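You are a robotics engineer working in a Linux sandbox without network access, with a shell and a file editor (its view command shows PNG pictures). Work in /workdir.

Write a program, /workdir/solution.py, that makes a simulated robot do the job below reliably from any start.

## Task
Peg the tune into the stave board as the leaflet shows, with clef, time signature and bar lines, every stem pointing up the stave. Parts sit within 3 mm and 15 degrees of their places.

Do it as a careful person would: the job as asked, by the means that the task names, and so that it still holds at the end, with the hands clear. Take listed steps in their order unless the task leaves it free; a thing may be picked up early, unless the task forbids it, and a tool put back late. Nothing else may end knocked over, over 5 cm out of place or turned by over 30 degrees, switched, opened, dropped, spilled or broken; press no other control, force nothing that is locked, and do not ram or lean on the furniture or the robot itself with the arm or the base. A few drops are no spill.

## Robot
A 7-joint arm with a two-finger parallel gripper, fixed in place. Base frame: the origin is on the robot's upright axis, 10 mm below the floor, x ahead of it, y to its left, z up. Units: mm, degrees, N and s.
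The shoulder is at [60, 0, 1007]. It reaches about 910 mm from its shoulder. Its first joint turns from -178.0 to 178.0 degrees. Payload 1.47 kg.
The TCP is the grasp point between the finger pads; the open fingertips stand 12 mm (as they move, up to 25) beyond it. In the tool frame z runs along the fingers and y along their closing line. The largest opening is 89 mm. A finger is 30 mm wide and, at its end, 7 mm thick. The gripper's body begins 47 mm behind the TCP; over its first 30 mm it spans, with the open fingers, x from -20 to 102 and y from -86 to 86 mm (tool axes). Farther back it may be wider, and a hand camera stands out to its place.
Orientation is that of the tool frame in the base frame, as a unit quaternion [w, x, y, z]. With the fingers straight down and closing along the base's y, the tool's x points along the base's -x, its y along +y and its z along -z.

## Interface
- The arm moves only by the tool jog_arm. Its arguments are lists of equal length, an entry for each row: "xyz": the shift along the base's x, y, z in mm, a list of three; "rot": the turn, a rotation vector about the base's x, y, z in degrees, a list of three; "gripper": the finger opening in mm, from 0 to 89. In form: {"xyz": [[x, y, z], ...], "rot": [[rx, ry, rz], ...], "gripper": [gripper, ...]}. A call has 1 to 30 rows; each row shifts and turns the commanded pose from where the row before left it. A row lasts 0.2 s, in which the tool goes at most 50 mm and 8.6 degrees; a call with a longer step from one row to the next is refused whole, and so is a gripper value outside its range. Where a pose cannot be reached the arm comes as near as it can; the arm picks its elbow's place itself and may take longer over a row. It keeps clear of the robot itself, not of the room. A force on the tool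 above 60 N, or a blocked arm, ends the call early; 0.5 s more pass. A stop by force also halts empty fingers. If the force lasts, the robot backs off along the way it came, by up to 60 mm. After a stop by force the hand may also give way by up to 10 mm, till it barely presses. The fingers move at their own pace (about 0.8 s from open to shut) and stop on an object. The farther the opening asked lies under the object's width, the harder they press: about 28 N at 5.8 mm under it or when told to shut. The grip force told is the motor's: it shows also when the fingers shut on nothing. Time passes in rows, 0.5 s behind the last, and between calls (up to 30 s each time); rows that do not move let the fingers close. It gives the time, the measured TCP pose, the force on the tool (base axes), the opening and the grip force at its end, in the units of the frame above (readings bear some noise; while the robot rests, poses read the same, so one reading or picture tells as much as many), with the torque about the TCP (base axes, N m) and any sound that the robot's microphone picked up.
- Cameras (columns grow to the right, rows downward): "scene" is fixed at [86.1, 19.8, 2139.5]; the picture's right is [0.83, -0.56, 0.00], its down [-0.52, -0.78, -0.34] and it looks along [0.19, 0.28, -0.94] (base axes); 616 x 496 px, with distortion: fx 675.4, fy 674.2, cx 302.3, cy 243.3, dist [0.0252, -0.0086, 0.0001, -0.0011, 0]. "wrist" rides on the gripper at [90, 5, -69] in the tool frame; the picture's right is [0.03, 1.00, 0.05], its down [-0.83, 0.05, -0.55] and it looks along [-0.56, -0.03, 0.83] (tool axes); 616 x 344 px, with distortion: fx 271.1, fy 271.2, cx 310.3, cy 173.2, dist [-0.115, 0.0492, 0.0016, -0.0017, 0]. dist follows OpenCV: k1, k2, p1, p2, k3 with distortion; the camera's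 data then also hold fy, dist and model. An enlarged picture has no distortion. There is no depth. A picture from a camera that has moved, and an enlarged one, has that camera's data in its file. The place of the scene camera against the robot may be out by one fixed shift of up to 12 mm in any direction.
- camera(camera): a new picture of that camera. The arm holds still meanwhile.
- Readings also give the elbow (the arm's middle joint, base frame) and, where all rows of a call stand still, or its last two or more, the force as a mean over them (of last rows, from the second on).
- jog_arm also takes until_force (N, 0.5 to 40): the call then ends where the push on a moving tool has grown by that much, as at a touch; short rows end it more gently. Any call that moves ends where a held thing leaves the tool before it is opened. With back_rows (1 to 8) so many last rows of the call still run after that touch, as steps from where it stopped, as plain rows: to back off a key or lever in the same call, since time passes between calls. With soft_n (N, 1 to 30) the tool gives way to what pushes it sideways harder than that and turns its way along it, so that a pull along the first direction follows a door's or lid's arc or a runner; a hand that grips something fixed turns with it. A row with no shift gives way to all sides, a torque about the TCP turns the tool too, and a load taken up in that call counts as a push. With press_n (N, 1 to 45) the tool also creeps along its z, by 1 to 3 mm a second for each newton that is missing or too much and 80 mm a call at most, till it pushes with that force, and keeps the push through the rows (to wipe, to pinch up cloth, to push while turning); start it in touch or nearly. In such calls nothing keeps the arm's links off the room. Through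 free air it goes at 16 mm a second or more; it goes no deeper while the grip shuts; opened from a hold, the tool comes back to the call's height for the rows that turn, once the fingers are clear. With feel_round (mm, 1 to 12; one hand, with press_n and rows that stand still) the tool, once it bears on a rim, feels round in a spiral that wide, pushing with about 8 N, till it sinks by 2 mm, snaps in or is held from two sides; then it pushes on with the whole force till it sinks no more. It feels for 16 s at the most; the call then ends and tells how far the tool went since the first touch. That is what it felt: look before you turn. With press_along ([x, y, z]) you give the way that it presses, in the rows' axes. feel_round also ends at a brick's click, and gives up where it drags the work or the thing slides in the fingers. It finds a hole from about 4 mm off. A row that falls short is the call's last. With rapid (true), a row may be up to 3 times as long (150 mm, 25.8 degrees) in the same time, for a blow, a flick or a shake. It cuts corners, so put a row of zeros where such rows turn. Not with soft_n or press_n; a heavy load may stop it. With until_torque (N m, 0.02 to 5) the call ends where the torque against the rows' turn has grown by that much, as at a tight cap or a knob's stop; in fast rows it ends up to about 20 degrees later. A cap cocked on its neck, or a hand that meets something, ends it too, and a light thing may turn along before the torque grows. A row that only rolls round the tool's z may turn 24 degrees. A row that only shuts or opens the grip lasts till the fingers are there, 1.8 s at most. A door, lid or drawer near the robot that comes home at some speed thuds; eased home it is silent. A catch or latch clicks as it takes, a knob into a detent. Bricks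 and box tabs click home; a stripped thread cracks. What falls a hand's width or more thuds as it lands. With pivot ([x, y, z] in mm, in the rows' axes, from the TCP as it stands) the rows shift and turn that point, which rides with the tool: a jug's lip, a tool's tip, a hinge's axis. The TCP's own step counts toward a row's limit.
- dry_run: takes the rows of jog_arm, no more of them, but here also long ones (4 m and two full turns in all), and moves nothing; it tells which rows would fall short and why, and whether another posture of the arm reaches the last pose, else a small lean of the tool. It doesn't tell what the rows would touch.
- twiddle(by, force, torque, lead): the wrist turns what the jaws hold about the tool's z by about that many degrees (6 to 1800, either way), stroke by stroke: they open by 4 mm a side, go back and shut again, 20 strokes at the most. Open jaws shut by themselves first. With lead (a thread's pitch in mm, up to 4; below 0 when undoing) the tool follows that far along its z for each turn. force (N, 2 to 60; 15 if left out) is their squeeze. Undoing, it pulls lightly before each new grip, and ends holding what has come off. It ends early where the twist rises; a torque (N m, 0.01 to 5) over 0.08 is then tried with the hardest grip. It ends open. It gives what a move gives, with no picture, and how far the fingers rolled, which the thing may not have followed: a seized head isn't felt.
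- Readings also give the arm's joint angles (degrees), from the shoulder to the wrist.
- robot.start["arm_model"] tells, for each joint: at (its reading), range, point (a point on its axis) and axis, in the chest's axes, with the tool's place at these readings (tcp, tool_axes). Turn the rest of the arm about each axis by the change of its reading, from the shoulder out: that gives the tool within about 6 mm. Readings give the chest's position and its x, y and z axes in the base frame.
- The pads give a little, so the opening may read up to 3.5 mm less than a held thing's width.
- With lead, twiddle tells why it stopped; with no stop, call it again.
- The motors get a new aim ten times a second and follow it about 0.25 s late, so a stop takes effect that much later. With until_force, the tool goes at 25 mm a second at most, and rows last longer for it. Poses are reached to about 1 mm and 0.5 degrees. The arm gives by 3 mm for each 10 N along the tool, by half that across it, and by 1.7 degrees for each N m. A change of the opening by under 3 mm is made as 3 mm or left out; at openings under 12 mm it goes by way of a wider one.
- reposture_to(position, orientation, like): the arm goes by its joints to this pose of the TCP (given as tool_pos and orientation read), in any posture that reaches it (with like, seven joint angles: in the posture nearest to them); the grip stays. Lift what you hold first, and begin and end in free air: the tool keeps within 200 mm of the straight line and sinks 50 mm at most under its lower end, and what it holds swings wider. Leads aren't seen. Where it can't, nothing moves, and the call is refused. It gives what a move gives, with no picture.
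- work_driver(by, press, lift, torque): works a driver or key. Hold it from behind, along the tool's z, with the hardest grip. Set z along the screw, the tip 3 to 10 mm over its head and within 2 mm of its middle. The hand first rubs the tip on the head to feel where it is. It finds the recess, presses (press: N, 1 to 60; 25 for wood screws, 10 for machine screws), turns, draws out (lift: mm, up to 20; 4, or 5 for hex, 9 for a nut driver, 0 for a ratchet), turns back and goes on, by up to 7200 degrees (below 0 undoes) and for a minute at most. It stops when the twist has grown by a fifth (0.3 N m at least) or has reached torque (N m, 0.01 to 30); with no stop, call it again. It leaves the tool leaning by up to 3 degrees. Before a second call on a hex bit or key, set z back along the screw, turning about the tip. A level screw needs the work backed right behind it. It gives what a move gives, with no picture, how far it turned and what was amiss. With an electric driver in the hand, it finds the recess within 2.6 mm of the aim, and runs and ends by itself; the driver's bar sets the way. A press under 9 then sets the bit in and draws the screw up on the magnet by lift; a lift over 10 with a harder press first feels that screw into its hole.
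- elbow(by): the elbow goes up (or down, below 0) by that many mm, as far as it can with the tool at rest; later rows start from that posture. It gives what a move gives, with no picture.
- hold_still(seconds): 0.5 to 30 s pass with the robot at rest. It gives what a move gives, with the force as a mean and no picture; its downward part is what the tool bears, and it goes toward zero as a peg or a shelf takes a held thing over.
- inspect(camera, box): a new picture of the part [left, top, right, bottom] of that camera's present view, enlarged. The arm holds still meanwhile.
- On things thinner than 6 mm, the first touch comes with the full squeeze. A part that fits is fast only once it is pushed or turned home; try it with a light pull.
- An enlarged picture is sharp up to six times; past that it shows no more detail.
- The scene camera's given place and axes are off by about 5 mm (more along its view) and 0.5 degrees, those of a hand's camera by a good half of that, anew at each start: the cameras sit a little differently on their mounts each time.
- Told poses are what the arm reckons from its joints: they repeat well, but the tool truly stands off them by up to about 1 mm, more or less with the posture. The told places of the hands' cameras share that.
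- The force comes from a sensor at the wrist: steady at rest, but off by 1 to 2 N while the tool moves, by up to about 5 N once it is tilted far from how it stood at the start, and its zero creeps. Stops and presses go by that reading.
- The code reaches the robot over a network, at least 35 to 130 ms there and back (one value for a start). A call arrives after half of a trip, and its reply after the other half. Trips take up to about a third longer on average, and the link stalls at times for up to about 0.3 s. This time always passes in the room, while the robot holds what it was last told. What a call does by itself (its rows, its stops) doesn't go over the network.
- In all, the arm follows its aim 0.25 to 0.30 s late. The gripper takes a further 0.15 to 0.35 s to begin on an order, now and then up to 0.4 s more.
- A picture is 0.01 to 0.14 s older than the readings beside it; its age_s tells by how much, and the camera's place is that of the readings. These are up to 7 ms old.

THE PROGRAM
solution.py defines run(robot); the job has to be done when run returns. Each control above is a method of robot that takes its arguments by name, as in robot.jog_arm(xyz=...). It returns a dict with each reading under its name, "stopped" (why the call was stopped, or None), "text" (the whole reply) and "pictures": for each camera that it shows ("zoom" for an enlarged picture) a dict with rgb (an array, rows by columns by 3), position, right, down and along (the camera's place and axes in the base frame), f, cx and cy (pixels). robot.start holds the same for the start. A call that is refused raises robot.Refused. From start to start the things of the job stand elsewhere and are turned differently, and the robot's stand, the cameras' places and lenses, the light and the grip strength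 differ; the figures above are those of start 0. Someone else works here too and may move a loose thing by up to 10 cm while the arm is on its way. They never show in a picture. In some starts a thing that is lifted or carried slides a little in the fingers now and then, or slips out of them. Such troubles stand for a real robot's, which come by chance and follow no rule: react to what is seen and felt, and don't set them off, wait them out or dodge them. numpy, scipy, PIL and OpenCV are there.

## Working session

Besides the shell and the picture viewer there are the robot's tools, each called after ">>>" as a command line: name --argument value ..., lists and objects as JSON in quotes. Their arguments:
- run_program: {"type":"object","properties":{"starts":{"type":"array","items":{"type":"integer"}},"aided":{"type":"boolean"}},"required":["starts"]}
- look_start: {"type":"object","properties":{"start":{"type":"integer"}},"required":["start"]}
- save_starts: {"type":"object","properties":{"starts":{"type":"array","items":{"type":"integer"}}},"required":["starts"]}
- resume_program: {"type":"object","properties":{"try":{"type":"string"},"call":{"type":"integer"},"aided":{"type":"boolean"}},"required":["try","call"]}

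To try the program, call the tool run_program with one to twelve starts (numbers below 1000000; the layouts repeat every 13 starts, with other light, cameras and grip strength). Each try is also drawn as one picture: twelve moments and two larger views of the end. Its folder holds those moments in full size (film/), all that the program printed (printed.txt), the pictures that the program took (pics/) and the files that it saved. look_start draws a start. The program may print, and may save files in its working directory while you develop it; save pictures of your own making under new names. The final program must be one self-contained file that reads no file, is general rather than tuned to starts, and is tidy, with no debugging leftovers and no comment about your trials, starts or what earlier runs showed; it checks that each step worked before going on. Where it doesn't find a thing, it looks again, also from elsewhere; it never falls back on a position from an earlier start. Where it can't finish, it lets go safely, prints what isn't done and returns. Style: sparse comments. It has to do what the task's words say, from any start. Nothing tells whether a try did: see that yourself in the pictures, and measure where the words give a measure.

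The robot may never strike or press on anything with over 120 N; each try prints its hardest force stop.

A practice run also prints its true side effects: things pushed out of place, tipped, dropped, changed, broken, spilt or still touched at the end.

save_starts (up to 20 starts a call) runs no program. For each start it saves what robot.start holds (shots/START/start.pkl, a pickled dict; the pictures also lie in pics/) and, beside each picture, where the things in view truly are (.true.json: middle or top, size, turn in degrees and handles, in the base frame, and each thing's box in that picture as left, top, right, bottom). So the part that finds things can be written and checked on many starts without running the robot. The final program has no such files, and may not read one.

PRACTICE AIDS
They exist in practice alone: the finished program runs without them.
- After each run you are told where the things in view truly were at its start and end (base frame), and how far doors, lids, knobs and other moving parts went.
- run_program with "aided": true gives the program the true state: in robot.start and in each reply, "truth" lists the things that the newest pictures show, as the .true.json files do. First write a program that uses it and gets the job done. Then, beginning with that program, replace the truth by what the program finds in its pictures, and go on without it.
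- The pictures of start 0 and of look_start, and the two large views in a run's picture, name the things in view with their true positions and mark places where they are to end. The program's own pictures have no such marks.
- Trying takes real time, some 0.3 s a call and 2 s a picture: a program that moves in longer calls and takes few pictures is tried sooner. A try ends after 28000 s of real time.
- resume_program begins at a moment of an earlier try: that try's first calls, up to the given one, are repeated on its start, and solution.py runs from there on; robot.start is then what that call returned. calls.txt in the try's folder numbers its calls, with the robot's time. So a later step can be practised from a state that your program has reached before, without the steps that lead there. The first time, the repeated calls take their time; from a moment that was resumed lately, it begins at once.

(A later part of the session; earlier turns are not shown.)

```bash
cd /workdir && cat src/h_hand.py src/i_job.py exp/rec.py exp/dbg.py
```

```text
# ---------------------------------------------------------------- moving one part

HOVER = 17.


class Errand:
    """Takes a part to its target, checking each step. Keeps the part's pose up to date."""

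    def __init__(self, bench, part, transfer):
        self.bench, self.arm, self.part, self.transfer = bench, bench.arm, part, transfer
        self.opening = opening_for(transfer.width)
        self.origin, self.held = part.pose, None

    def run(self):
        """Tells whether the part was seen at its target afterwards."""
        try:
            self.take()
            self.bench.travel(shifted(self.aim(self.transfer.target), HOVER * Z))
            self.lower()
        except Trouble:
            self.put_back()
            raise
        finally:
            self.let_go()
        return self.see([self.transfer.target])

    def see(self, guesses, view=None):
        """Updates the part's pose from one picture; tells whether it was seen."""
        shape = self.part.shape
        view = view or self.arm.picture(around=self.surroundings(guesses[0]))
        share, pose = track_part(shape, guesses, view, self.bench.furniture)
        self.part.pose = pose if share > 0.66 else guesses[0]
        return share > 0.66

    def surroundings(self, pose):
        corners = self.part.shape.vertices
        return apply(pose, corners + 9 * unit(corners - corners.mean(0)))

    def take_aim(self):
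        """The tool's goal, from a picture that shows whether the part has slid in the fingers or the tray has."""
        arm, target, holes = self.arm, self.transfer.target, self.bench.furniture.dots
        self.bench.check_hold()
        around = patch(target[:3, 3], 42 * self.transfer.into_board)
        expected, middle = arm.pose @ self.held, self.part.shape.middle
        view = arm.picture(around=np.concatenate([self.surroundings(expected), around]))
        pads = arm.pose @ frame(at=apply(self.held, middle).clip(-20, 20))
        slides = np.array([frame(rot(turn * Y), (x, 0, z)) for turn in (0, -15, 15, -35, 35)
                           for x in (0, -5, 5) for z in (0, -5, 5)])
        self.see(pads @ slides @ inverse(pads) @ expected, view)
        slide = inverse(expected) @ self.part.pose
        if norm(apply(slide, middle) - middle) > 1.4 or norm(rotvec(slide[:3, :3])) > 7:
            self.hold(self.held @ slide)
        dots, pixels = find_dots(view, holes, self.bench.scale, 5)
        if len(dots) >= 7 and self.transfer.into_board:
            drift = np.median(view.on_level(pixels, 0) - holes[dots], 0)
            target = shifted(target, drift * min(norm(drift), 1))
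        goal = self.aim(target)
        if hand_distance(goal, target @ self.transfer.grip) > 40 or np.isinf(self.bench.strain(goal[None])[0]):
            raise Trouble('the part has turned in the fingers')
        return goal

    def hold(self, held):
        self.held, self.bench.cargo = held, placed(held, self.part.shape.boxes)

    def take(self):
        arm, part, transfer = self.arm, self.part, self.transfer
        tool, corners = part.pose @ transfer.grip, part.shape.vertices
        contact = apply(transfer.grip, 20 * Z)
        arm.opening = self.opening
        self.bench.travel(tool @ frame(at=-BACK * Z))
        known = self.see([part.pose]) or part.remeasured
        if not known or norm(apply(part.pose, corners) - apply(self.origin, corners)).max() > 4:
            raise Trouble('the part has moved')
        tool = shifted(tool, 0.7 * (apply(part.pose, contact) - apply(self.origin, contact)))
        if arm.move(tool @ frame(at=-3 * Z), 5, until_force=4):
            arm.settle(tool)
        if arm.miss(tool) > 3:
            raise Trouble('the fingers met something')
        arm.grip(transfer.width - 6)
        if not max(transfer.width - 3.5, 1.2) < arm.gap < transfer.width + 3:
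            raise Trouble('the fingers did not shut on the part')
        held = inverse(arm.pose) @ part.pose
        self.hold(shifted(held, -apply(held, contact) * Y))
        arm.move(shifted(arm.pose, HOVER * Z), 4, until_force=25)
        self.bench.check_hold()

    def aim(self, target):
        """The tool's pose that puts the held part on a target. Slight turns in the fingers are left as they are."""
        shape = self.part.shape
        goal = target @ inverse(self.held)
        if norm(rotvec(self.held[:3, :3] @ self.transfer.grip[:3, :3])) < (5 if shape.kind in NOTES else 0):
            goal = target @ self.transfer.grip
        key = -shape.peg_length * Z if self.transfer.seated else shape.middle
        return shifted(goal, apply(target, key) - apply(goal @ self.held, key))

    def lower(self):
        """Sets the part down, or leads its pegs into their holes."""
        arm, transfer = self.arm, self.transfer
        for _ in range(2):
            goal = self.take_aim()
            above = shifted(goal, (self.part.shape.peg_length + 3) * Z)
            arm.settle(above, 0.7 if transfer.seated else 2)
            idle = arm.force[2]
            arm.move(shifted(goal, transfer.short * Z), 1.5, until_force=5 if transfer.seated else 3)
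            entered = not transfer.seated or self.insert(goal)
            self.bench.check_hold()
            if entered:
                if arm.force[2] - idle > 1.5:
                    arm.move(shifted(arm.pose, 0.3 * (arm.force[2] - idle) * Z))
                return
            arm.move(shifted(goal, HOVER * Z), 5)
        raise Trouble('the peg did not find its hole')

    def insert(self, goal):
        """Helps a peg that has stopped on its hole's rim. Feeling round comes last, as it can drag the tray along."""
        arm, rim = self.arm, goal[2, 3] + self.part.shape.peg_length
        touch = arm.pose[2, 3]
        deep = max(touch - 3.5, rim - 3.5, goal[2, 3] + self.transfer.short + 0.8)
        for force, options in ((4, {}), (9, {}), (8, {'feel_round': 2.5})):
            while arm.pose[2, 3] > deep and (force == 4 or touch < rim + 2.5):
                self.bench.check_hold()
                if arm.press(force, **options) < 0.7 or options:
                    break
        return arm.pose[2, 3] <= deep

    def put_back(self):
        if self.held is not None:
            with contextlib.suppress(Trouble):
                self.bench.check_hold()
                self.bench.travel(shifted(self.origin @ self.transfer.grip, HOVER * Z))
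                self.arm.move(self.origin @ self.transfer.grip, 2, until_force=3)

    def let_go(self):
        arm = self.arm
        if self.held is not None:
            self.part.pose = arm.pose @ self.held
        self.held, self.bench.cargo = None, NO_BOXES
        arm.grip(self.opening)
        arm.move(arm.pose @ frame(at=-BACK * Z), 10, rest=1)


# ---------------------------------------------------------------- the job

NAMES = {'quarter': 'quarter note', 'half': 'half note', 'whole': 'whole note', 'clef': 'clef',
         'time': 'time signature', 'bar': 'bar line'}
GOOD, PASSABLE = 4.5, 1.
PATIENCE = 5000


class Slot:
    """A part's place in the board."""

    def __init__(self, bench, number, kind, place):
        self.bench, self.name, self.kind = bench, f'the {NAMES[kind]} in column {number}', kind
        self.on_board = frame(rot(np.outer((0, 180) if kind in ('whole', 'bar') else (0,), Z)), place)

    @property
    def poses(self):
        return self.bench.board @ self.on_board

    def holds(self, part):
        turns = norm(rotvec(self.poses[:, :3, :3] @ part.pose[:3, :3].T))
        pose, centre = self.poses[turns.argmin()], np.ptp(part.shape.vertices, axis=0) / 2 + part.shape.vertices.min(0)
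        off = max(norm(apply(pose, point) - apply(part.pose, point)) for point in (0 * Z, centre))
        return part.shape.kind == self.kind and turns.min() < 8 and off < 2


class Job:
    def __init__(self, robot):
        self.bench = Bench(robot)
        self.slots, self.stock, self.grips = [], None, {}

    @property
    def open_slots(self):
        return [slot for slot in self.slots if not any(slot.holds(part) for part in self.stock.parts)]

    def is_placed(self, part):
        return any(slot.holds(part) for slot in self.slots)

    def read_tune(self):
        """Reads the leaflet from several places, till two readings agree."""
        corners, readings = leaflet_points(0, (-290, 290), (0, 300)).reshape(-1, 3), []
        for offset in ((0, -290, 340), (90, -300, 290), (-90, -260, 380), (0, -350, 250), (140, -250, 350),
                       (-140, -330, 300), (0, -220, 400)):
            with contextlib.suppress(Trouble):
                tune = read_leaflet(self.bench.look(corners, np.array(offset), 90))
                if tune and tune in readings:
                    return tune
                readings.append(tune)
        raise Trouble('the leaflet could not be read')

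    def prepare(self):
        bench = self.bench
        bench.find_board()
        notes, slots = iter(self.read_tune()), []
        for number, (kind, x) in enumerate(COLUMNS, 1):
            kind, row = next(notes) if kind == 'note' else (kind, None)
            y = PAIR_ROWS.mean() if row is None else PITCH_ROWS[row]
            slots.append(Slot(bench, number, kind, np.array([x, y, 0]) * bench.scale))
        # From the right, so that a slanting hand has room; the clef needs the room of the time signature.
        self.slots, self.stock = slots[:1:-1] + slots[:2], Stock(bench, [slot.kind for slot in slots])
        self.grips = {kind: Grips(shape) for kind, shape in self.stock.shapes.items()}
        self.stock.search()
        self.stock.search(thorough=True)

    def route(self, part, slot, others, daring, detours=True):
        """The next transfer that takes a part towards a slot, and the merit of the worst step on that way."""
        planner = Planner(self.bench, part, self.grips[slot.kind], others, daring)
        direct = planner.best(slot.poses, np.zeros(len(slot.poses)), True)
        best = direct.merit, direct
        standing = part.pose[2, 2] > 0.97 and self.bench.furniture.pegged(part.shape, part.pose).any()
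        if best[0] < GOOD and not (standing and best[0] > PASSABLE):
            spare = planner.to_spare_seat()
            best = max(best, (spare.merit - 1.5 - 4 * standing, spare), key=lambda option: option[0])
        for detour in planner.to_rack_top() if detours and best[0] < GOOD - 1 else ():
            if np.isfinite(detour.merit):
                laid = Part(part.shape, detour.target)
                onward = max(self.route(laid, slot, others, 0, False)[0], 3 * (part.overturned and not laid.overturned))
                merit = min(detour.merit + 2, onward) - 1 - 0.3 * part.moves
                best = max(best, (merit, detour), key=lambda option: option[0])
            if best[0] > GOOD:
                break
        return best

    def choose(self):
        """The part to move next, and its transfer."""
        stock = self.stock
        free = sorted((part for part in stock.parts if not self.is_placed(part) and part.moves < 12),
                      key=lambda part: (part.moves > 4, -part.moves, not part.leans, -part.middle[0]))
        slots = self.open_slots
        if any(slot.kind == 'clef' for slot in slots):
            slots = [slot for slot in slots if slot.kind != 'time']
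        for daring, least in ((0, PASSABLE), (2, -3), (8, -30)):
            tried = set()
            for slot in slots:
                best = least, None, None
                for part in free:
                    others = stock.others(part)
                    if part.shape.kind == slot.kind and part not in tried and best[0] < GOOD - 1.5 * (part.moves == 0):
                        if Part(part.shape, slot.poses[0]).gap_to(others) > 0.5:
                            tried.add(part)
                            best = max(best, (*self.route(part, slot, others, daring), part), key=lambda o: o[0])
                if best[1]:
                    return best[2], best[1]
        return None, None

    def move(self, part, transfer):
        """Makes a transfer and finds out where the part is then; tells whether it was let go at its target."""
        stock, start = self.stock, part.pose
        part.moves += 1
        self.bench.loose = all_boxes(stock.others(part))
        try:
            seen, done = Errand(self.bench, part, transfer).run(), True
        except Trouble as trouble:
            print(f'Another go at a {NAMES[part.shape.kind]}: {trouble}.')
            seen = done = False
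        part.remeasured = False
        if not seen:
            part.snags += [start @ transfer.grip, transfer.target @ transfer.grip]
        if not done or transfer.seated and (not seen or norm((part.pose - transfer.target)[:2, 3]) > 1):
            stock.follow_board()
            seen = False
        if not seen or part.shape.kind in GLYPHS or transfer.into_board and not self.is_placed(part):
            lacking = stock.missing
            stock.relocate(part)
            if stock.missing - lacking:
                stock.search()
        return done

    def work(self):
        stock, failures, searches, reviewed = self.stock, 0, 0, False
        while self.bench.arm.state['time_s'] < PATIENCE:
            part, transfer = self.choose()
            if part:
                failures, reviewed = 0 if self.move(part, transfer) else failures + 1, False
                if failures % 4 == 2:
                    stock.review()
                    stock.search()
            elif not reviewed:
                stock.review()
                reviewed = True
            elif not self.open_slots:
                return
            elif stock.missing and searches < 4:
                stock.search(thorough=searches % 2 == 1)
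                searches += 1
            else:
                raise Trouble('a part is missing' if stock.missing else 'a part cannot be grasped')
        raise Trouble('too many attempts have failed')

    def withdraw(self):
        arm = self.bench.arm
        arm.grip(arm.gap + 7)
        arm.move(self.bench.raised(arm.pose, 150))


def run(robot):
    job = Job(robot)
    try:
        job.prepare()
        job.work()
        print('The tune is pegged in.')
    except (Trouble, robot.Refused) as trouble:
        print(f'Stopped: {trouble}. Not pegged in:', ', '.join(slot.name for slot in job.open_slots) or 'the tune')
    job.withdraw()

import pickle, time, traceback, sys
np.set_printoptions(suppress=True, precision=2, linewidth=200)
CAP=2800; T0=time.time(); PICS=[]; CALLS=[]; LOGF=[]
def log(*a):
    if not LOGF: LOGF.append(open('log.txt','w'))
    print(*a,file=LOGF[0],flush=True)
class Spy:
    def __init__(s,robot):
        s.r=robot; s.start=robot.start; s.Refused=robot.Refused; s.last=robot.start; s.tag=''; s.bench=None; s.verbose=False; s.n=0; s.truth=None
    def __getattr__(s,name):
        f=getattr(s.r,name)
        def call(**kw):
            s.n+=1
            if s.last['time_s']>CAP or time.time()-T0>CAP*2: raise RuntimeError('dev cap')
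            try: r=f(**kw)
            except s.Refused as e:
                log('   #%d REFUSED'%s.n,name,e); raise
            if name in('camera','inspect'):
                p=dict(next(iter(r['pictures'].values()))); p['png']=cv2.imencode('.png',p.pop('rgb'))[1]
                a=s.bench.arm
                p.update(tag=s.tag,cam=kw['camera'],truth=r.get('truth'),tool=a.origin@a.pose,gap=a.gap,world=a.origin,board=s.bench.board,mount=a.mount,scale=s.bench.scale,n=s.n,q=s.last['joint angles'])
                PICS.append(p); s.truth=r.get('truth')
            elif name!='dry_run':
                s.last=r; CALLS.append((s.n,name,kw,r['text']))
                extra=[l for l in r['text'].split('\n') if not l.startswith(('time_s','tool_pos','orientation','contact_force','wrist_torque','finger_','joint','elbow','chest','stopped in row','mean force','stops so far'))]
                stop=(r['stopped'] or '').replace("the force on the tool changed by as much as was asked; the commanded pose now lies on the row's line, as far along as the tool got",'touch')
                if s.verbose or extra or stop or name=='reposture_to':
                    W=s.bench.arm.world
                    log('   #%d'%s.n,name[:4],r['time_s'],{k:(np.round(v,2).tolist()) for k,v in kw.items() if k not in('xyz','rot','gripper','like','orientation','position')} or '',apply(inverse(W),np.array(r['tool_pos'])),'F',(np.array(r['contact_force'])@W[:3,:3]).round(1),'gap',r['finger_gap'],r['finger_force'],np.round(r['joint angles']).astype(int).tolist(),extra or '',stop)
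            return r
        return call
def dump(extra=None):
    pickle.dump(PICS,open('pics.pkl','wb')); pickle.dump(CALLS,open('calls.pkl','wb'))
    if extra is not None: pickle.dump(extra,open('extra.pkl','wb'))
def desc(t,part):
    if t.grip is None: return '--'
    a=part.pose@t.grip; b=t.target@t.grip
    f=lambda T:angle_between(T[:3,2],-Z)*(1 if T[2,0]>=0 else -1)
    return 'm%.1f w%.1f phi%d %d>%d sh%.1f x%d,%d'%(t.merit,t.width,heading(t.grip[:3,1]),f(a),f(b),t.short,*t.target[:2,3])

# ======== development instrumentation
SPY=[]
KIND={'quarter note':'quarter','half note':'half','whole note':'whole','treble clef':'clef','time signature':'time','bar line':'bar'}
def pdesc(p):
    if p is None: return 'None'
    return '%s(%.0f,%.0f,%.0f) t%.0f y%.0f u%.0f'%(p.shape.kind[:2],*p.middle,angle_between(p.pose[:3,2],Z),heading(p.pose[:3,0]) if p.pose[2,2]>.5 else heading(p.pose[:3,2]),heading(p.pose[2,:3]))
def terr(p):
    spy=SPY[0]
    if p is None or not spy.truth: return ''
    W=spy.bench.arm.world; c=apply(p.pose,(p.shape.vertices.min(0)+p.shape.vertices.max(0))/2)
    ts=[(apply(inverse(W),np.array(t['centre']))-c,t) for t in spy.truth if t['name'] in KIND]
    if not ts: return ' T:none'
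    d,t=min(ts,key=lambda e:norm(e[0])); dt=t['tilt']-angle_between(p.pose[:3,2],Z)
    bad=KIND[t['name']]!=p.shape.kind or norm(d)>2.2 or abs(dt)>5
    return ' !!T:%s %s dt%.0f'%(KIND[t['name']][:2],d.round(1),dt) if bad else ' ok'
def hook(cls,name,after=None,before=None):
    f=getattr(cls,name)
    def g(self,*a,**k):
        spy=SPY[0]; old=spy.tag; spy.tag=name; t0=time.process_time(); n0=spy.n
        ctx=before(self,*a,**k) if before else None
        try: r=f(self,*a,**k)
        except Trouble as e:
            if not getattr(e,'told',0): log('  TROUBLE',name,'#%d'%spy.n,e); e.told=1
            raise
        finally: spy.tag=old
        if after: after(self,r,ctx,time.process_time()-t0,*a,**k)
        return r
    setattr(cls,name,g)
hook(Bench,'calibrate',lambda b,r,c,t:log('fine',b.arm.world[:3,3],heading(b.arm.world[:3,0]).round(1),round(b.scale,4),b.arm.mount[:3,3],b.arm.offsets,b.arm.state['time_s']))
hook(Bench,'travel'); hook(Bench,'follow_board',lambda b,r,c,t:log(' board #%d'%SPY[0].n,b.board[:2,3],'%.2f'%heading(b.board[:3,0]),'tray',inverse(r[1])[:2,3],'%.2f'%-heading(r[1][:3,0])))
hook(Arm,'press',lambda a,r,c,t,f,**k:log('  press',f,k or '','%.1f'%r))
hook(Job,'read_tune',lambda j,r,c,t:log('tune',' '.join(k[0]+str(x) for k,x in r)))
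RECS=[]
hook(Stock,'recognise',lambda s,r,c,t,*a:RECS.append('%s%+.2f'%(r[1].shape.kind[:2] if r[1] else '-',r[0])))
def _ex(s,r,c,t,near,*a,**k):
    log(' exam #%d'%SPY[0].n,near.round().astype(int),' '.join(RECS),'->',pdesc(r)+terr(r),'%.0fs'%t); RECS.clear()
    if r is not None: PICS[-1]['fit']=(r.shape.kind,r.pose)
hook(Stock,'examine',_ex)
hook(Stock,'search',lambda s,r,c,t,*a,**k:log('searched',a,k,'missing',dict(s.missing),'t',s.bench.arm.state['time_s']))
STATES=[]
def _ch(j,r,c,t):
    STATES.append((SPY[0].n,j.bench.arm.world,j.bench.arm.mount,j.bench.scale,[(p.shape.kind,p.pose,p.moves) for p in j.stock.parts],[(s.kind,s.poses[0,:3,3]) for s in j.slots]))
    log('CHOOSE #%d t%.0f open%d'%(SPY[0].n,j.bench.arm.state['time_s'],len(j.open_slots)),pdesc(r[0]),r[0] and 'mv%d '%r[0].moves+('SEAT ' if r[1].seated else 'LAY ')+desc(r[1],r[0]),'%.0fs'%t)
hook(Job,'choose',_ch)
_track=track_part; LAST=[0]
def track_part(shape,guesses,view,furniture):
    r=_track(shape,guesses,view,furniture); LAST[0]=r[0]; PICS[-1]['fit']=(shape.kind,r[1]); PICS[-1]['guess']=guesses[0]; return r
def _see(e,r,c,t,guesses,view=None):
    R=e.arm.pose[:3,:3] if e.held is not None else np.eye(3)
    log('  see%s #%d %.2f'%('H' if e.held is not None else ' ',SPY[0].n,LAST[0]),((e.part.middle-apply(guesses[0],e.part.shape.middle))@R).round(1),(rotvec(e.part.pose[:3,:3]@guesses[0][:3,:3].T)@R).round().astype(int),'gap',e.arm.gap,terr(e.part))
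hook(Errand,'see',_see)
hook(Errand,'take'); hook(Errand,'run')
hook(Errand,'lower',lambda e,r,c,t:log('  low h%.1f'%(e.arm.pose[2,3]-e.aim(e.transfer.target)[2,3]),'F',e.arm.force.round(1)))
SH=[]; _agr=agreement
def agreement(shape,pose,*a):
    r=_agr(shape,pose,*a)
    if SPY[0].tag=='review': SH.append('%s%.2f%s'%(shape.kind[0],r[0],'' if abs(wrap(heading(pose[:3,0]),180))<3 else '/y%.0f'%wrap(heading(pose[:3,0]),180)))
    return r
def _rev(j,r,c,t):
    log('REVIEW open',[s.name for s in JOB[0].open_slots][:3],' '.join(SH)); SH.clear()
hook(Stock,'review',_rev)
_init=Job.__init__; JOB=[]
def _jinit(self,robot):
    _init(self,robot); robot.bench=self.bench; JOB.append(self)
Job.__init__=_jinit
_print=print
def print(*a,**k):
    _print(*a,**k) if 'file' in k else log('PRINT',*a)
_run=run
def run(robot):
    spy=Spy(robot); SPY.append(spy); t0=time.time()
    try: _run(spy)
    except Exception as e: _print(repr(e)); log(traceback.format_exc())
    finally:
        j=JOB[0]; log('END calls',spy.n,'pics',len(PICS),'t',j.bench.arm.state['time_s'],'cpu %.0f real %.0f rss %d'%(time.process_time(),time.time()-t0,__import__('resource').getrusage(0).ru_maxrss/1024))
        dump(dict(states=STATES,world=j.bench.arm.world,scale=j.bench.scale,slots=[(s.kind,s.poses[0,:3,3]) for s in j.slots]))
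```

```bash
cd /workdir && cat src/c_fit.py src/c_leaflet.py src/c_tray.py
```

```text
# ---------------------------------------------------------------- fitting parts to pictures

class Edges:
    """The colour gradients of a view, and the scale of their noise."""

    def __init__(self, view):
        self.view = view
        smooth = blur(view.log, 0.9)
        self.dx, self.dy = (cv2.Scharr(smooth, -1, *order, scale=1 / 32) for order in ((1, 0), (0, 1)))
        size = np.sqrt((self.dx ** 2 + self.dy ** 2).mean(2))
        floor = cv2.resize(ndimage.percentile_filter(size[::4, ::4], 35, 15), tuple(view.size))
        self.noise = np.clip(3.5 * floor, 0.006, 0.03) ** 2
        self.sorted = {}

    def across(self, pixels, normals):
        """Squared gradient along the normals, and how surely there is an edge of that direction."""
        dx, dy = sample(self.dx, pixels), sample(self.dy, pixels)
        power = ((dx * normals[..., :1] + dy * normals[..., 1:]) ** 2).mean(-1)
        whole = (dx ** 2 + dy ** 2).mean(-1) + 1e-12
        return power, power / (power + sample(self.noise, pixels)) * (power / whole) ** 4

    def by_direction(self, near, cell, half, bins):
        """Coarse maps of the edges of each direction, on a plane through `near` that faces the camera."""
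        view = self.view
        if tuple(near) not in self.sorted:
            ahead = unit(near - view.eye)
            right = unit(np.cross(view.pose[:3, 1], ahead))
            axes = np.array([right, np.cross(ahead, right)])
            fine = (np.arange(-3 * half, 3 * half + 3) - 1) * cell / 3
            pixels = view.project(near + grid(fine, fine, 0)[..., :2] @ axes)
            known = view.shows(pixels)
            maps = []
            for angle in np.arange(bins) * 180 / bins:
                along = unit(view.project(near + direction(angle)[:2] @ axes) - view.project(near))
                belief = np.full(known.shape, 0.2, np.float32)
                belief[known] = self.across(pixels[known], (along[::-1] * (1, -1)).astype(np.float32))[1]
                maps.append(blur(cv2.dilate(blur(belief, 0.8), disc(2)), 1.8)[1::3, 1::3] * 255)
            self.sorted[tuple(near)] = ahead, axes, np.array(maps, np.uint8)
        return self.sorted[tuple(near)]


def visible_edges(shape, pose, view, furniture):
    """Indices and weights of the edge points that the view shows."""
    eye = apply(inverse(pose), view.eye)
    outline, crease = shape.outline(eye)
    index = np.flatnonzero(outline | crease)
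    points = apply(pose, shape.points[index])
    seen = view.shows(view.project(points))
    for number, solid in enumerate(shape.solids):
        seen &= ~solid.blocks(shape.points[index], eye) | (shape.owner[index] == number)
    sunk = furniture.distance(points) < 0
    seen &= ~np.where(sunk, furniture.pegged(shape, pose)[index], furniture.hides(points, view.eye))
    return index[seen], np.where(outline[index[seen]], 1, 0.3)


def edge_misses(shape, pose, edges, index, reach):
    """For edge points: the signed distance in mm to the picture's edge, the belief in it, and its direction."""
    view = edges.view
    points = apply(pose, shape.points[index])
    outward = unit(np.cross(shape.tangents[index] @ pose[:3, :3].T, points - view.eye))
    pixels = view.project(points)
    along = unit(view.project(points + 0.1 * shape.tangents[index] @ pose[:3, :3].T) - pixels)
    normals = along[:, ::-1] * (1, -1)
    gain = ((view.project(points + outward) - pixels) * normals).sum(1)
    step = 0.7 / np.abs(gain).mean()
    count = int(2.2 * reach / step) + 2
    offsets = np.arange(-count, count + 1) * step
    power, belief = edges.across(pixels[:, None] + np.outer(gain, offsets)[..., None] * normals[:, None],
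                                 normals[:, None])
    before, here, after = np.sqrt([power[:, :-2], power[:, 1:-1], power[:, 2:]])
    place = offsets[1:-1] + step * 0.5 * (before - after) / np.minimum(before + after - 2 * here, -1e-9)
    belief = belief[:, 1:-1] * ((here >= before) & (here > after))
    best = (belief * here ** 0.3 * np.exp(-0.5 * (offsets[1:-1] / reach) ** 2)).argmax(1)
    rows = np.arange(len(index))
    return np.clip(place[rows, best], -9, 9), belief[rows, best], outward


def refine_pose(shape, pose, pictures, furniture, reaches=(2.5, 2, 1.5, 1, 1, 0.7, 0.5, 0.4), prior=None):
    """Pulls the part's edges onto the pictures'. A prior is a pose with a 6x6 stiffness (shift, turn)."""
    for reach in reaches:
        middle = apply(pose, shape.middle)
        normal, pull = np.diag([0.1] * 3 + [10.] * 3), np.zeros(6)
        for edges in pictures:
            index, weight = visible_edges(shape, pose, edges.view, furniture)
            if len(index) < 5:
                continue
            miss, belief, outward = edge_misses(shape, pose, edges, index, reach)
            weight = weight * belief / (1 + (miss / reach) ** 2) ** 2
            effect = np.hstack([outward, np.cross(apply(pose, shape.points[index]) - middle, outward)])
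            normal += effect.T * weight @ effect
            pull += effect.T @ (weight * miss)
        points = apply(pose, shape.points[~furniture.pegged(shape, pose)])
        depths = -furniture.distance(points) - 0.6
        points, depths = points[depths > 0], depths[depths > 0]
        outward = unit(np.stack([furniture.distance(points + 0.1 * axis) - furniture.distance(points)
                                 for axis in (X, Y, Z)], 1))
        effect = np.hstack([outward, np.cross(points - middle, outward)])
        normal += effect.T @ effect
        pull += effect.T @ np.minimum(depths, 2)
        if prior is not None:
            expected, stiffness = prior
            normal += stiffness
            pull += stiffness @ np.concatenate([apply(expected, shape.middle) - middle,
                                                np.radians(rotvec(expected[:3, :3] @ pose[:3, :3].T))])
        step = np.linalg.solve(normal, pull)
        turn = rot(np.degrees(step[3:]))
        pose = frame(turn, middle + step[:3] - turn @ middle) @ pose
    return pose


def agreement(shape, pose, pictures, furniture, chosen=None):
    """The share of the outline, or of chosen points of it, that the pictures confirm, and its length per picture."""
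    hits = total = 1e-9
    for edges in pictures:
        index, weight = visible_edges(shape, pose, edges.view, furniture)
        weight = weight * (chosen is None or chosen[index])
        if len(index) >= 5:
            miss, belief, _ = edge_misses(shape, pose, edges, index, 0.4)
            hits += (weight * belief * np.exp(-0.5 * (miss / 0.45) ** 2)).sum()
            total += weight.sum()
    return hits / (total + 3), total / len(pictures)


def overlaps(shape, turns, places, edges, near):
    """How well the outline lies on the picture's edges, for each turn at each place."""
    cell, bins, half, taken = 1.25, 12, 96, 56
    ahead, axes, maps = edges.by_direction(near, cell, half, bins)
    spots = np.round((places - near) @ axes.T / cell).astype(int)
    low, extent = spots.min(0), np.ptp(spots, axis=0) + 1
    outline = shape.outline((edges.view.eye - near) @ turns + shape.middle)[0]
    order = np.argsort(np.random.default_rng(0).random(len(shape.points)) / (1 + 2 * shape.telling) - outline, 1)
    order = np.take_along_axis(order, np.arange(taken) % outline.sum(1)[:, None], 1)
    offsets = (shape.points[order] - shape.middle) @ turns.transpose(0, 2, 1)
    flat = offsets @ axes.T / (1 + offsets @ ahead / norm(near - edges.view.eye))[..., None]
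    corner = np.clip(np.round(flat / cell).astype(int) + half + low, 0, 2 * half + 1 - extent)
    slope = heading(shape.tangents[order] @ turns.transpose(0, 2, 1) @ axes.T)
    windows = np.lib.stride_tricks.sliding_window_view(maps, extent[::-1], (1, 2))
    sums = windows[np.round(slope * bins / 180).astype(int) % bins, corner[..., 1], corner[..., 0]]
    return sums.sum(1, dtype=np.uint16)[:, spots[:, 1] - low[1], spots[:, 0] - low[0]]


def rough_poses(shape, pictures, near, spread, furniture, unusual, count):
    """Searches all resting turns and all places round `near` for the best overlaps of outline and edges."""
    turns = shape.resting_turns(unusual)
    step, highest = (1.6, 15) if spread < 15 else (2.5, 24)
    across = np.arange(-spread, spread + 0.1, step)
    places = np.concatenate([grid(across, across, z).reshape(-1, 3) for z in np.arange(-14, highest, 2.8)])
    places = near + places[norm(places[:, :2]) <= spread + 1]
    poses, best = [], []
    for batch in np.array_split(turns, len(turns) // 64 + 1):
        scores = sum(overlaps(shape, batch, places, edges, near) for edges in pictures)
        poses.append(frame(batch, places[scores.argmax(1)] - batch @ shape.middle))
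        best.append(scores.max(1))
    poses = np.concatenate(poses)[np.argsort(~np.concatenate(best))[:600]]
    depths = -furniture.distance(apply(poses, shape.solids[0].vertices).reshape(-1, 3)).reshape(len(poses), -1)
    poses = poses[np.argsort(depths.max(1) > 5, kind='stable')]
    marks = apply(poses, shape.vertices[::7])
    chosen = []
    while len(poses) and len(chosen) < count:
        chosen.append(poses[0])
        other = norm(marks - marks[0]).max(1) > 9
        poses, marks = poses[other], marks[other]
    return chosen


def fit_part(shape, pictures, near, spread, furniture, unusual=False):
    """The best pose of the part near a place: (evidence, agreement, pose)."""
    def rated(pose):
        share, length = agreement(shape, pose, pictures, furniture)
        if not shape.telling.all():
            share = np.sqrt(share * agreement(shape, pose, pictures, furniture, shape.telling)[0])
        gap = furniture.gap(shape, pose)
        share -= 0.08 * max(-gap - 1.3, 0) + 0.03 * max(gap - 2, 0)
        return (share - 0.45) * length, share, pose

    starts = rough_poses(shape, pictures, near, spread, furniture, unusual, 18 if shape.kind == 'bar' else 8)
    if shape.kind in BLOCKS:
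        starts += [frame(rot(yaw * Z), seat) for seat in furniture.seats if norm(seat - near) < 20 for yaw in (0, 180)]
    tries = [rated(refine_pose(shape, pose, pictures, furniture, (2, 1.5, 1, 0.7))) for pose in starts]
    poses = [pose for _, _, pose in sorted(tries, key=lambda fit: -fit[0])[:3]]
    poses += [poses[0] @ frame(rot(180 * Z))] * (shape.kind in GLYPHS)
    return max((rated(refine_pose(shape, pose, pictures, furniture)) for pose in poses), key=lambda fit: fit[0])


def track_part(shape, guesses, view, furniture):
    """The part's pose in one picture, near the first guess or else near one of the others: (agreement, pose)."""
    pictures, results = [Edges(view)], []
    for guess in guesses:
        pose = refine_pose(shape, guess, pictures, furniture, prior=(guess, np.diag([0.3] * 3 + [100] * 3)))
        share, length = agreement(shape, pose, pictures, furniture)
        results.append(((share - 0.45) * length, share - 0.04 * bool(results), pose))
        if results[0][1] > 0.48:
            break
    return max(results, key=lambda result: result[0])[1:]


def ring_contrast(shape, pose, pictures):
    """How much lighter a note's head is than the place of a white note's ring."""
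    middle = (HEAD_RADII + HOLLOW_RADII) / 2
    white = np.concatenate([shape.head_oval(0.6 * HOLLOW_RADII, 0), shape.head_oval(HEAD_RADII, 2.5 * RING_DEPTH)])
    black = np.concatenate([shape.head_oval(middle, 0), shape.head_oval(HEAD_RADII, RING_DEPTH / 2)])
    faces = np.where(white[:, 2:] > black[:, 2:] - 0.1, Z, unit(black * (1, 1, 0)))
    steps = [[0]]
    for view in (edges.view for edges in pictures):
        pixels = view.project(apply(pose, np.array([white, black])))
        seen = view.shows(pixels).all(0) & (faces @ unit(apply(inverse(pose), view.eye)) > 0.35)
        steps.append(np.subtract(*sample(view.grey, pixels))[seen])
    return np.median(np.concatenate(steps))


# ---------------------------------------------------------------- reading the leaflet

LEAFLET_FOOT, LEAFLET_SLOPE = (0, 133, TABLE_TOP), 60
BEATS = {'quarter': 1, 'half': 2, 'whole': 4}


def leaflet_points(yaw, xs, ys):
    return apply(frame(rot(yaw * Z) @ rot(LEAFLET_SLOPE * X), LEAFLET_FOOT), grid(xs, ys, 0))


def find_staves(page):
    """How clear the two best staves of a straightened page are, their line spacing and their lowest lines' rows."""
    ridges = np.clip(np.minimum(np.roll(page, 4, 0), np.roll(page, -4, 0)) - page - 0.03, 0, 0.2)
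    profile = np.sqrt(ndimage.gaussian_filter1d(ridges.mean(1), 0.8))
    rows, best = np.arange(len(profile)), (-1, 0, [])
    for spacing in np.arange(14, 25, 0.25):
        comb = np.interp(rows + np.arange(9)[:, None] * spacing / 2, rows, profile)
        scores = comb[::2].mean(0) + comb[::2].min(0) - 2 * comb[1::2].mean(0)
        first = scores.argmax()
        second = np.where(np.abs(rows - first) > 5.5 * spacing, scores, -1).argmax()
        best = max(best, (scores[first] + scores[second], spacing, sorted([first, second], reverse=True)))
    return best


def read_leaflet(view):
    """The tune as (kind, pitch row) for each note, or None unless it fills the board's bars."""
    pages = [blur(sample(view.log[..., 0], view.project(leaflet_points(yaw, np.arange(-330, 330), np.arange(330)))),
                  0.7) for yaw in np.arange(-20, 20.1, 0.5)]
    (_, spacing, staves), page = max(((find_staves(page), page) for page in pages), key=lambda pair: pair[0])
    ink = cv2.morphologyEx(page, cv2.MORPH_BLACKHAT, disc(spacing))
    thick = cv2.morphologyEx(ink, cv2.MORPH_OPEN, disc(2))
    ring = oval(np.array([0.53, 0.37]) * spacing, slant=HEAD_SLANT)
    heads = []
    for number, lowest in enumerate(staves):
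        centres = grid(np.arange(page.shape[1]), lowest + (PITCH_ROWS + 35) / 20 * spacing, 0)[..., None, :2]
        rim = np.percentile(sample(cv2.dilate(ink, disc(1)), centres + ring), 15, axis=-1)
        above = grid(np.linspace(-0.5, 0.25, 5), np.linspace(0.8, 2.4, 9), 0)[..., :2].reshape(-1, 2) * spacing
        scores = (rim - np.median(sample(ink, centres + 1.7 * ring), -1)
                  - 3 * sample(thick, centres + above).mean(-1))
        for _ in range(12):
            row, column = np.unravel_index(scores.argmax(), scores.shape)
            centre, dark = centres[row, column], rim[row, column]
            filled = sample(ink, centre + 0.35 * ring).min() > 0.55 * dark
            beside = grid(np.linspace(0.3, 0.8, 11), np.linspace(0.7, 2.2, 12), 0)[..., :2] * spacing
            stem = np.percentile(sample(ink, centre + beside).max(1), 25) > 0.22 * dark
            heads.append((scores[row, column], number, column, 'quarter' if filled else 'half' if stem else 'whole',
                          int(row)))
            scores[:, max(column - int(1.4 * spacing), 0):column + int(1.4 * spacing)] = -1
    bars = np.cumsum([kind == 'bar' for kind, _ in COLUMNS])[[kind == 'note' for kind, _ in COLUMNS]]
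    heads.sort(reverse=True)
    tune = [head[3:] for head in sorted(heads[:len(bars)], key=lambda head: head[1:3])]
    clear = heads[len(bars) - 1][0] > max(1.5 * heads[len(bars)][0], 0.15)
    return tune if clear and (np.bincount(bars, [BEATS[kind] for kind, _ in tune]) == 4).all() else None


# ---------------------------------------------------------------- finding the board

def tray_sketch(step):
    """Points of the tray seen from above, with the brightness and the redness that they should have."""
    points = grid(np.arange(-420, 421, step), np.arange(-255, 116, step), TABLE_TOP)
    tones = np.full(points.shape[:2] + (2,), (0.5, 0.6), np.float32)
    for name, low, high in FURNITURE[1:]:
        inside = ((points[..., :2] > low[:2]) & (points[..., :2] < high[:2])).all(-1)
        tones[inside] = {'mat': (0, 0), 'wood': (0.65, 0.9), 'board': (1, 0.2)}[name]
        points[inside, 2] = high[2]
    return points, tones


def match_tray(view, drops):
    """Best board pose in the base frame for a tray of nominal size at one of these depths under the camera."""
    step = 10.
    points, tones = tray_sketch(step)
    redness = view.log[..., 0] - view.log[..., 2]
    feature = np.dstack([view.grey, 1.5 * redness])
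    feature -= feature.mean((0, 1))
    feature = blur(feature, 0.4 * step * view.focal[0] / np.mean(drops))
    best = (-1,)
    for drop in drops:
        middle = view.on_level(view.centre, view.eye[2] - drop)
        span = np.arange(-900, 901, step)
        pixels = view.project(middle + grid(span, span, RACK_TOP))
        plan = sample(feature, pixels) * view.shows(pixels)[..., None]
        pivot = (len(span) - 1) / 2
        for yaw in range(0, 360, 3):
            turned = cv2.warpAffine(plan, cv2.getRotationMatrix2D((pivot, pivot), yaw, 1), plan.shape[:2])
            scores = cv2.matchTemplate(turned, tones, cv2.TM_CCOEFF)
            scores *= np.abs(cv2.matchTemplate(turned, tones, cv2.TM_CCOEFF_NORMED))
            _, score, _, (column, row) = cv2.minMaxLoc(scores)
            if score > best[0]:
                offset = (np.array([span[column], span[row], 0]) - points[0, 0]) * (1, 1, 0)
                best = (score, *(middle + rot(yaw * Z) @ offset), yaw)

    def misfit(p):
        pixels = view.project(apply(frame(rot(p[3] * Z), p[:3]), points))
        seen = view.shows(pixels)
        if seen.mean() < 0.4:
            return 0
        found, wanted = sample(feature, pixels)[seen], tones[seen]
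        return -correlation(found - found.mean(0), wanted - wanted.mean(0))

    simplex = np.array(best[1:]) + np.vstack([np.zeros(4), np.diag([8, 8, 20, 2])])
    result = minimize(misfit, simplex[0], method='Nelder-Mead',
                      options={'initial_simplex': simplex, 'xatol': 0.2, 'fatol': 1e-4})
    return frame(rot(result.x[3] * Z), result.x[:3]), -result.fun


def find_dots(view, holes, scale, reach):
    """Indices and pixels of the holes in one level face, in a view whose pose is right to within `reach`."""
    step, holes = 0.4, holes / scale
    xs, ys = (np.arange(values.min() - 35, values.max() + 35, step) for values in holes.T[:2])
    pixels = view.project(grid(xs, ys, holes[0, 2]) * scale)
    radius = np.hypot(*np.mgrid[-12:13, -12:13]) * step
    kernel = np.clip((radius - 3) / 0.6 + 0.5, 0, 1).astype(np.float32)
    plan = cv2.copyMakeBorder(sample(view.grey, pixels), 12, 12, 12, 12, cv2.BORDER_REPLICATE)
    strength = cv2.matchTemplate(plan, kernel, cv2.TM_CCOEFF)
    likeness = cv2.matchTemplate(plan, kernel, cv2.TM_CCOEFF_NORMED)
    usable = cv2.erode(view.shows(pixels).astype(np.uint8), disc(13), borderValue=0) > 0
    rows, columns = np.nonzero((strength == cv2.dilate(strength, disc(8))) & (likeness > 0.62)
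                               & (strength > 35) & usable)

    def peak(before, after):
        return 0.5 * (before - after) / np.minimum(before + after - 2 * strength[rows, columns], -1e-6)

    found = np.column_stack([xs[columns] + step * peak(strength[rows, columns - 1], strength[rows, columns + 1]),
                             ys[rows] + step * peak(strength[rows - 1, columns], strength[rows + 1, columns]),
                             holes[0 * rows, 2]])
    offsets = found[:, None] - holes
    near = offsets[norm(offsets) < reach]
    if not len(near):
        return np.zeros(0, int), np.zeros((0, 2))
    shift = near[np.exp(-norm(near[:, None] - near) ** 2 / 12).sum(1).argmax()]
    which, dots = np.nonzero(norm(offsets - shift) < 3.5)
    return dots, view.project(found[which] * scale)


def adjust_board(sightings, kinematics, world, scale):
    """Fits the board's pose, the kit's size, the camera's mounting error and the joints' zero errors to holes seen."""
    postures = np.array([posture for posture, *_ in sightings])
    spreads = np.repeat([3, 3, 0.4, 0.1], [1, 3, 3, 7])

    def unpack(p):
        return world @ frame(rot(p[3] * Z), p[:3]), scale * (1 + p[4] / 100), frame(rot(p[8:11]), p[5:8]), p[11:18]

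    def residuals(p):
        new_world, new_scale, mount, offsets = unpack(p)
        origins = inverse(new_world) @ kinematics.deviation(postures, offsets)
        out = [p[4:18] / spreads, p[18:] / 0.15]
        for (_, view, dots, pixels), origin, play in zip(sightings, origins, p[18:].reshape(-1, 3)):
            view.pose = shifted(origin @ view.told @ mount, play)
            out.append((view.project(DOTS[dots] * new_scale) - pixels).ravel() / 0.3)
        return np.concatenate(out)

    result = least_squares(residuals, np.zeros(18 + 3 * len(sightings)), loss='soft_l1', f_scale=2)
    return *unpack(result.x), 0.3 * np.median(np.abs(result.fun))


def top_view(view, points):
    pixels = view.project(points)
    return np.where(view.shows(pixels)[..., None], sample(blur(view.log, 1.2), pixels), np.nan)


def backgrounds(plan, earlier):
    """What a top view would show without parts: an earlier one, or else the run of its rows and its columns."""
    if earlier is not None:
        earlier = earlier + np.nanmedian(plan - earlier, (0, 1))
        yield from (np.roll(earlier, shift, (0, 1)) for shift in ((0, 0), (0, 1), (1, 0), (0, -1), (-1, 0)))
        return
    for axis in (0, 1):
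        padded = np.pad(plan, [(24 * (axis == k),) * 2 for k in range(3)], constant_values=np.nan)
        around = np.sort(np.lib.stride_tricks.sliding_window_view(padded, 49, axis)[..., ::2])
        yield np.take_along_axis(around, np.isfinite(around).sum(-1, keepdims=True) // 2, -1)[..., 0]


def find_blobs(pairs, scale):
    """Places where something may lie, with scores, from views each paired with an earlier view or with None."""
    points = grid(np.arange(-640., 640, 2), np.arange(-340., 150, 2), MAT_TOP + 8)
    points[(np.abs(points) < np.array(FURNITURE[-1][2]) * scale)[..., :2].all(-1), 2] = 7
    maps = np.full((len(pairs) + 2,) + points.shape[:2], -1, np.float32)
    for (view, earlier), scores in zip(pairs, maps):
        for window in ndimage.find_objects(view.shows(view.project(points)).astype(int)):
            plan = top_view(view, points[window])
            odd = np.min([np.abs(plan - background).mean(2)
                          for background in backgrounds(plan, earlier and top_view(earlier, points[window]))], 0)
            level = cv2.dilate(blur(np.clip((np.nan_to_num(odd) - 0.15 * bool(earlier)) / 0.45, 0, 1), 2.5), disc(2))
            scores[window] = np.where(np.isfinite(odd), level, -1)
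    second, best = np.sort(maps, 0)[-2:]
    scores = blur(np.where(second < 0, 0.6 * best, np.sqrt(np.abs(best * second))).clip(0), 1.5)
    scores -= 0.15 * (points[..., 1] < -275 * scale)
    peaks = (scores == cv2.dilate(scores, disc(8))) & (scores > 0.08)
    order = np.argsort(-scores[peaks])
    return points[peaks][order], scores[peaks][order]
```

```bash
cd /workdir && cp -r src tmp/src_v018 && cat tmp/ed.py tmp/t_far.py tmp/t_state.py tmp/t_ex.py tmp/dev.py && ls runs | tail -12
```

```text
def sub(path, old, new):
    path='/workdir/'+path; s=open(path).read(); assert s.count(old)==1,(path,old,s.count(old)); open(path,'w').write(s.replace(old,new))
def between(path, a, b, new):
    path='/workdir/'+path; s=open(path).read(); assert s.count(a)==1,(path,a,s.count(a)); i=s.index(a); j=s.index(b,i+1) if b else len(s); open(path,'w').write(s[:i]+new+s[j:])
exec(open('/workdir/tmp/t_state.py').read().split("if __name")[0])
j=mkjob(sys.argv[1],int(sys.argv[2])); b=j.bench; K=b.arm.kinematics
p=[p for p in j.stock.parts if not j.is_placed(p)][0]
G=j.grips[p.shape.kind]; print(norm(apply(b.arm.world,p.middle)[:2]-(60,0)))
for lo in (40,30,24):
    K.low[3]=lo
    for daring in (8,):
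        pl=Planner(b,p,G,j.stock.others(p),daring)
        ok=np.flatnonzero(np.isfinite(pl.merits.max(1)))
        print(lo,daring,len(pl.index),len(ok))
        for k in ok[np.argsort(-pl.merits.max(1)[ok])][:5]:
            R=p.pose[:3,:3]@G.turns[pl.index[k]]; print('   w%.1f'%G.widths[pl.index[k]],R[:,2],R[:,1],'%.1f'%pl.merits[k].max())
S=apply(inverse(b.arm.world),K.points[1])
rad=unit((p.middle-S)*(1,1,0)); print(rad)
R=p.pose[:3,:3]@G.turns[pl.index]
for k in np.argsort(-R[:,:,2]@rad)[:14]:
    i=pl.index[k]; m=G.merits[i]-pl.crowding(p.pose,[i],G.places[[i]],True)[0]; T=(p.pose@frame(G.turns[i],G.places[i,m.argmax()]))[None]; T=np.concatenate([T,b.raised(T@frame(at=-BACK*Z))])
    q,P,r=K.solve(b.arm.world@T); s,jt=b.arm.reach(T)
    print('w%.1f'%G.widths[i],R[k,:,2],R[k,:,1],'%.2f'%(R[k,:,2]@rad),'m%.1f'%m.max(),q[0].round(),r,b.room(T,jt).round(),norm(K.forward(q)[0][:,:3,3]-(b.arm.world@T)[:,:3,3]))
exec(open('/workdir/tmp/dev.py').read())
exec(open('/workdir/exp/rec.py').read())
class Fake:
    def __init__(s): s.start=pickle.load(open('shots/0/start.pkl','rb'))
def mkjob(run,n,st=None):
    E=pickle.load(open(f'runs/{run}/extra.pkl','rb')); S=[s for s in E['states'] if s[0]<=n][-1]
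    f=Fake(); st=int(run.split('start')[1])
    for c in (st,st%13,st%13+13):
        if os.path.exists(f'shots/{c}/start.pkl'): f.start=pickle.load(open(f'shots/{c}/start.pkl','rb')); break
    j=Job(f); b=j.bench; _,b.arm.world,b.arm.mount,b.scale,parts,slots=S
    j.slots=[Slot(b,i,k,p) for i,(k,p) in enumerate(slots)]; j.stock=Stock(b,[k for k,p in slots])
    for k,pose,mv in parts: p=Part(j.stock.shapes[k],pose); p.moves=mv; j.stock.parts.append(p)
    j.grips={k:Grips(s) for k,s in j.stock.shapes.items()}
    return j
if __name__=='__main__' and len(sys.argv)>2:
    j=mkjob(sys.argv[1],int(sys.argv[2])); out=[]
    for i in range(int(sys.argv[3]) if len(sys.argv)>3 else 45):
        p,t=j.choose()
        if not p: break
        out.append('%s%d %s %.1f'%(p.shape.kind[0],p.moves,'B' if t.into_board else 'S' if t.seated else 'L',t.merit)); p.pose=t.target; p.moves+=1
    print(sys.argv[1],len(j.open_slots),len(out),' | '.join(out))
exec(open('/workdir/tmp/dev.py').read())
import resource
rss=lambda: resource.getrusage(0).ru_maxrss//1024
print('rss',rss())
run=sys.argv[1]; ps=pickle.load(open(f'runs/{run}/pics.pkl','rb')); print('rss',rss())
for a in sys.argv[2:]:
    n,near,kinds=a.split(':'); near=np.array(eval(near),float)
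    sel=[p for p in ps if p['n']<=int(n)][-3:]
    for p in sel: p['rgb']=cv2.imdecode(p['png'],1)
    pics=[Edges(mkview(p)) for p in sel]; sc=sel[0]['scale']
    for kind in kinds.split(','):
        for odd in (False,True):
            t=time.process_time(); e,s,pose=fit_part(Shape(kind,sc),pics,near,34 if kind in BLOCKS else 24,Furniture(sc),odd)
            print(n,kind,odd,'%.1f %.2f'%(e,s),pose[:3,3],'tilt %.0f yaw %.0f'%(angle_between(pose[:3,2],Z),heading(pose[:3,0])),'%.1fs'%(time.process_time()-t),'rss',rss())
import sys,pickle,os,json,time,glob; sys.path.insert(0,'/workdir/tmp')
from mont import mont,load,bgr
exec(''.join(open(f).read() for f in sorted(glob.glob('/workdir/src/*.py'))))
np.set_printoptions(suppress=True, precision=2, linewidth=170)
def mkview(p,world=None,mount=None):
    world=p['world'] if world is None else world; mount=p['mount'] if mount is None else mount
    if p['cam']!='wrist': return View(p,world)
    view=View(p,world,mount)
    for box in hand_boxes(p['gap'])[:8]:
        outline=view.project(apply(inverse(world)@p['tool'],box_corners([box+[[-0.8],[0.8]]])))
        cv2.fillConvexPoly(view.clear,cv2.convexHull(outline.clip(-2e4,2e4).astype(np.int32)),0)
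    return view
def draw(view,items,gamma=.6,crop=None,k=1):
    im=(255*(view.rgb[...,::-1]/255)**gamma).astype(np.uint8).copy()
    im[cv2.morphologyEx(view.clear,cv2.MORPH_GRADIENT,np.ones((2,2),np.uint8))>0]=(255,100,0)
    im=cv2.resize(im,None,fx=k,fy=k,interpolation=cv2.INTER_CUBIC)
    for (shape,pose),col in zip(items,[(0,255,0),(0,0,255),(255,0,255)]*9):
        i,w=visible_edges(shape,pose,view,Furniture(shape.scale))
        for u in view.project(apply(pose,shape.points[i])): cv2.circle(im,tuple(np.round(((u+.5)*k-.5)*16).astype(int)),12,col,-1,cv2.LINE_AA,4)
    if crop:
        shape,pose=items[0]; u=view.project(apply(pose,shape.vertices))*k; c=(u.min(0)+u.max(0))/2
        im=cv2.getRectSubPix(im,(crop,crop),tuple(map(float,c)))
    return im
KIND={'quarter note':'quarter','half note':'half','whole note':'whole','treble clef':'clef','time signature':'time','bar line':'bar'}
def recal(ps):
    c=[p for p in ps if p['tag'] in('calib',) or p['tag'][0]=='part']; w,s,m=ps[-1]['world'],ps[-1]['scale'],ps[-1]['mount']
    vs=[mkview(p,w,m) for p in c]; sg=[find_dots(v,s,6) for v in vs]
    k=[i for i in range(len(vs)) if len(sg[i][0])>12]
    return adjust_board([vs[i] for i in k],[sg[i] for i in k],w,s,np.eye(4),True)
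def compare(shape,pose,world,t):
    P=world@pose; c=apply(P,(shape.vertices.min(0)+shape.vertices.max(0))/2)
    return c-t['centre'],angle_between(P[:3,2],Z)-t['tilt'],wrap(heading(P[:3,0])-t['yaw'],360 if shape.kind in('quarter','half') else 180)
017_start53
017_start55
017_start56
017_start58
017_start59
018_start10
018_start17
018_start55
018_start56
018_start59
018_start60
018_start61
```

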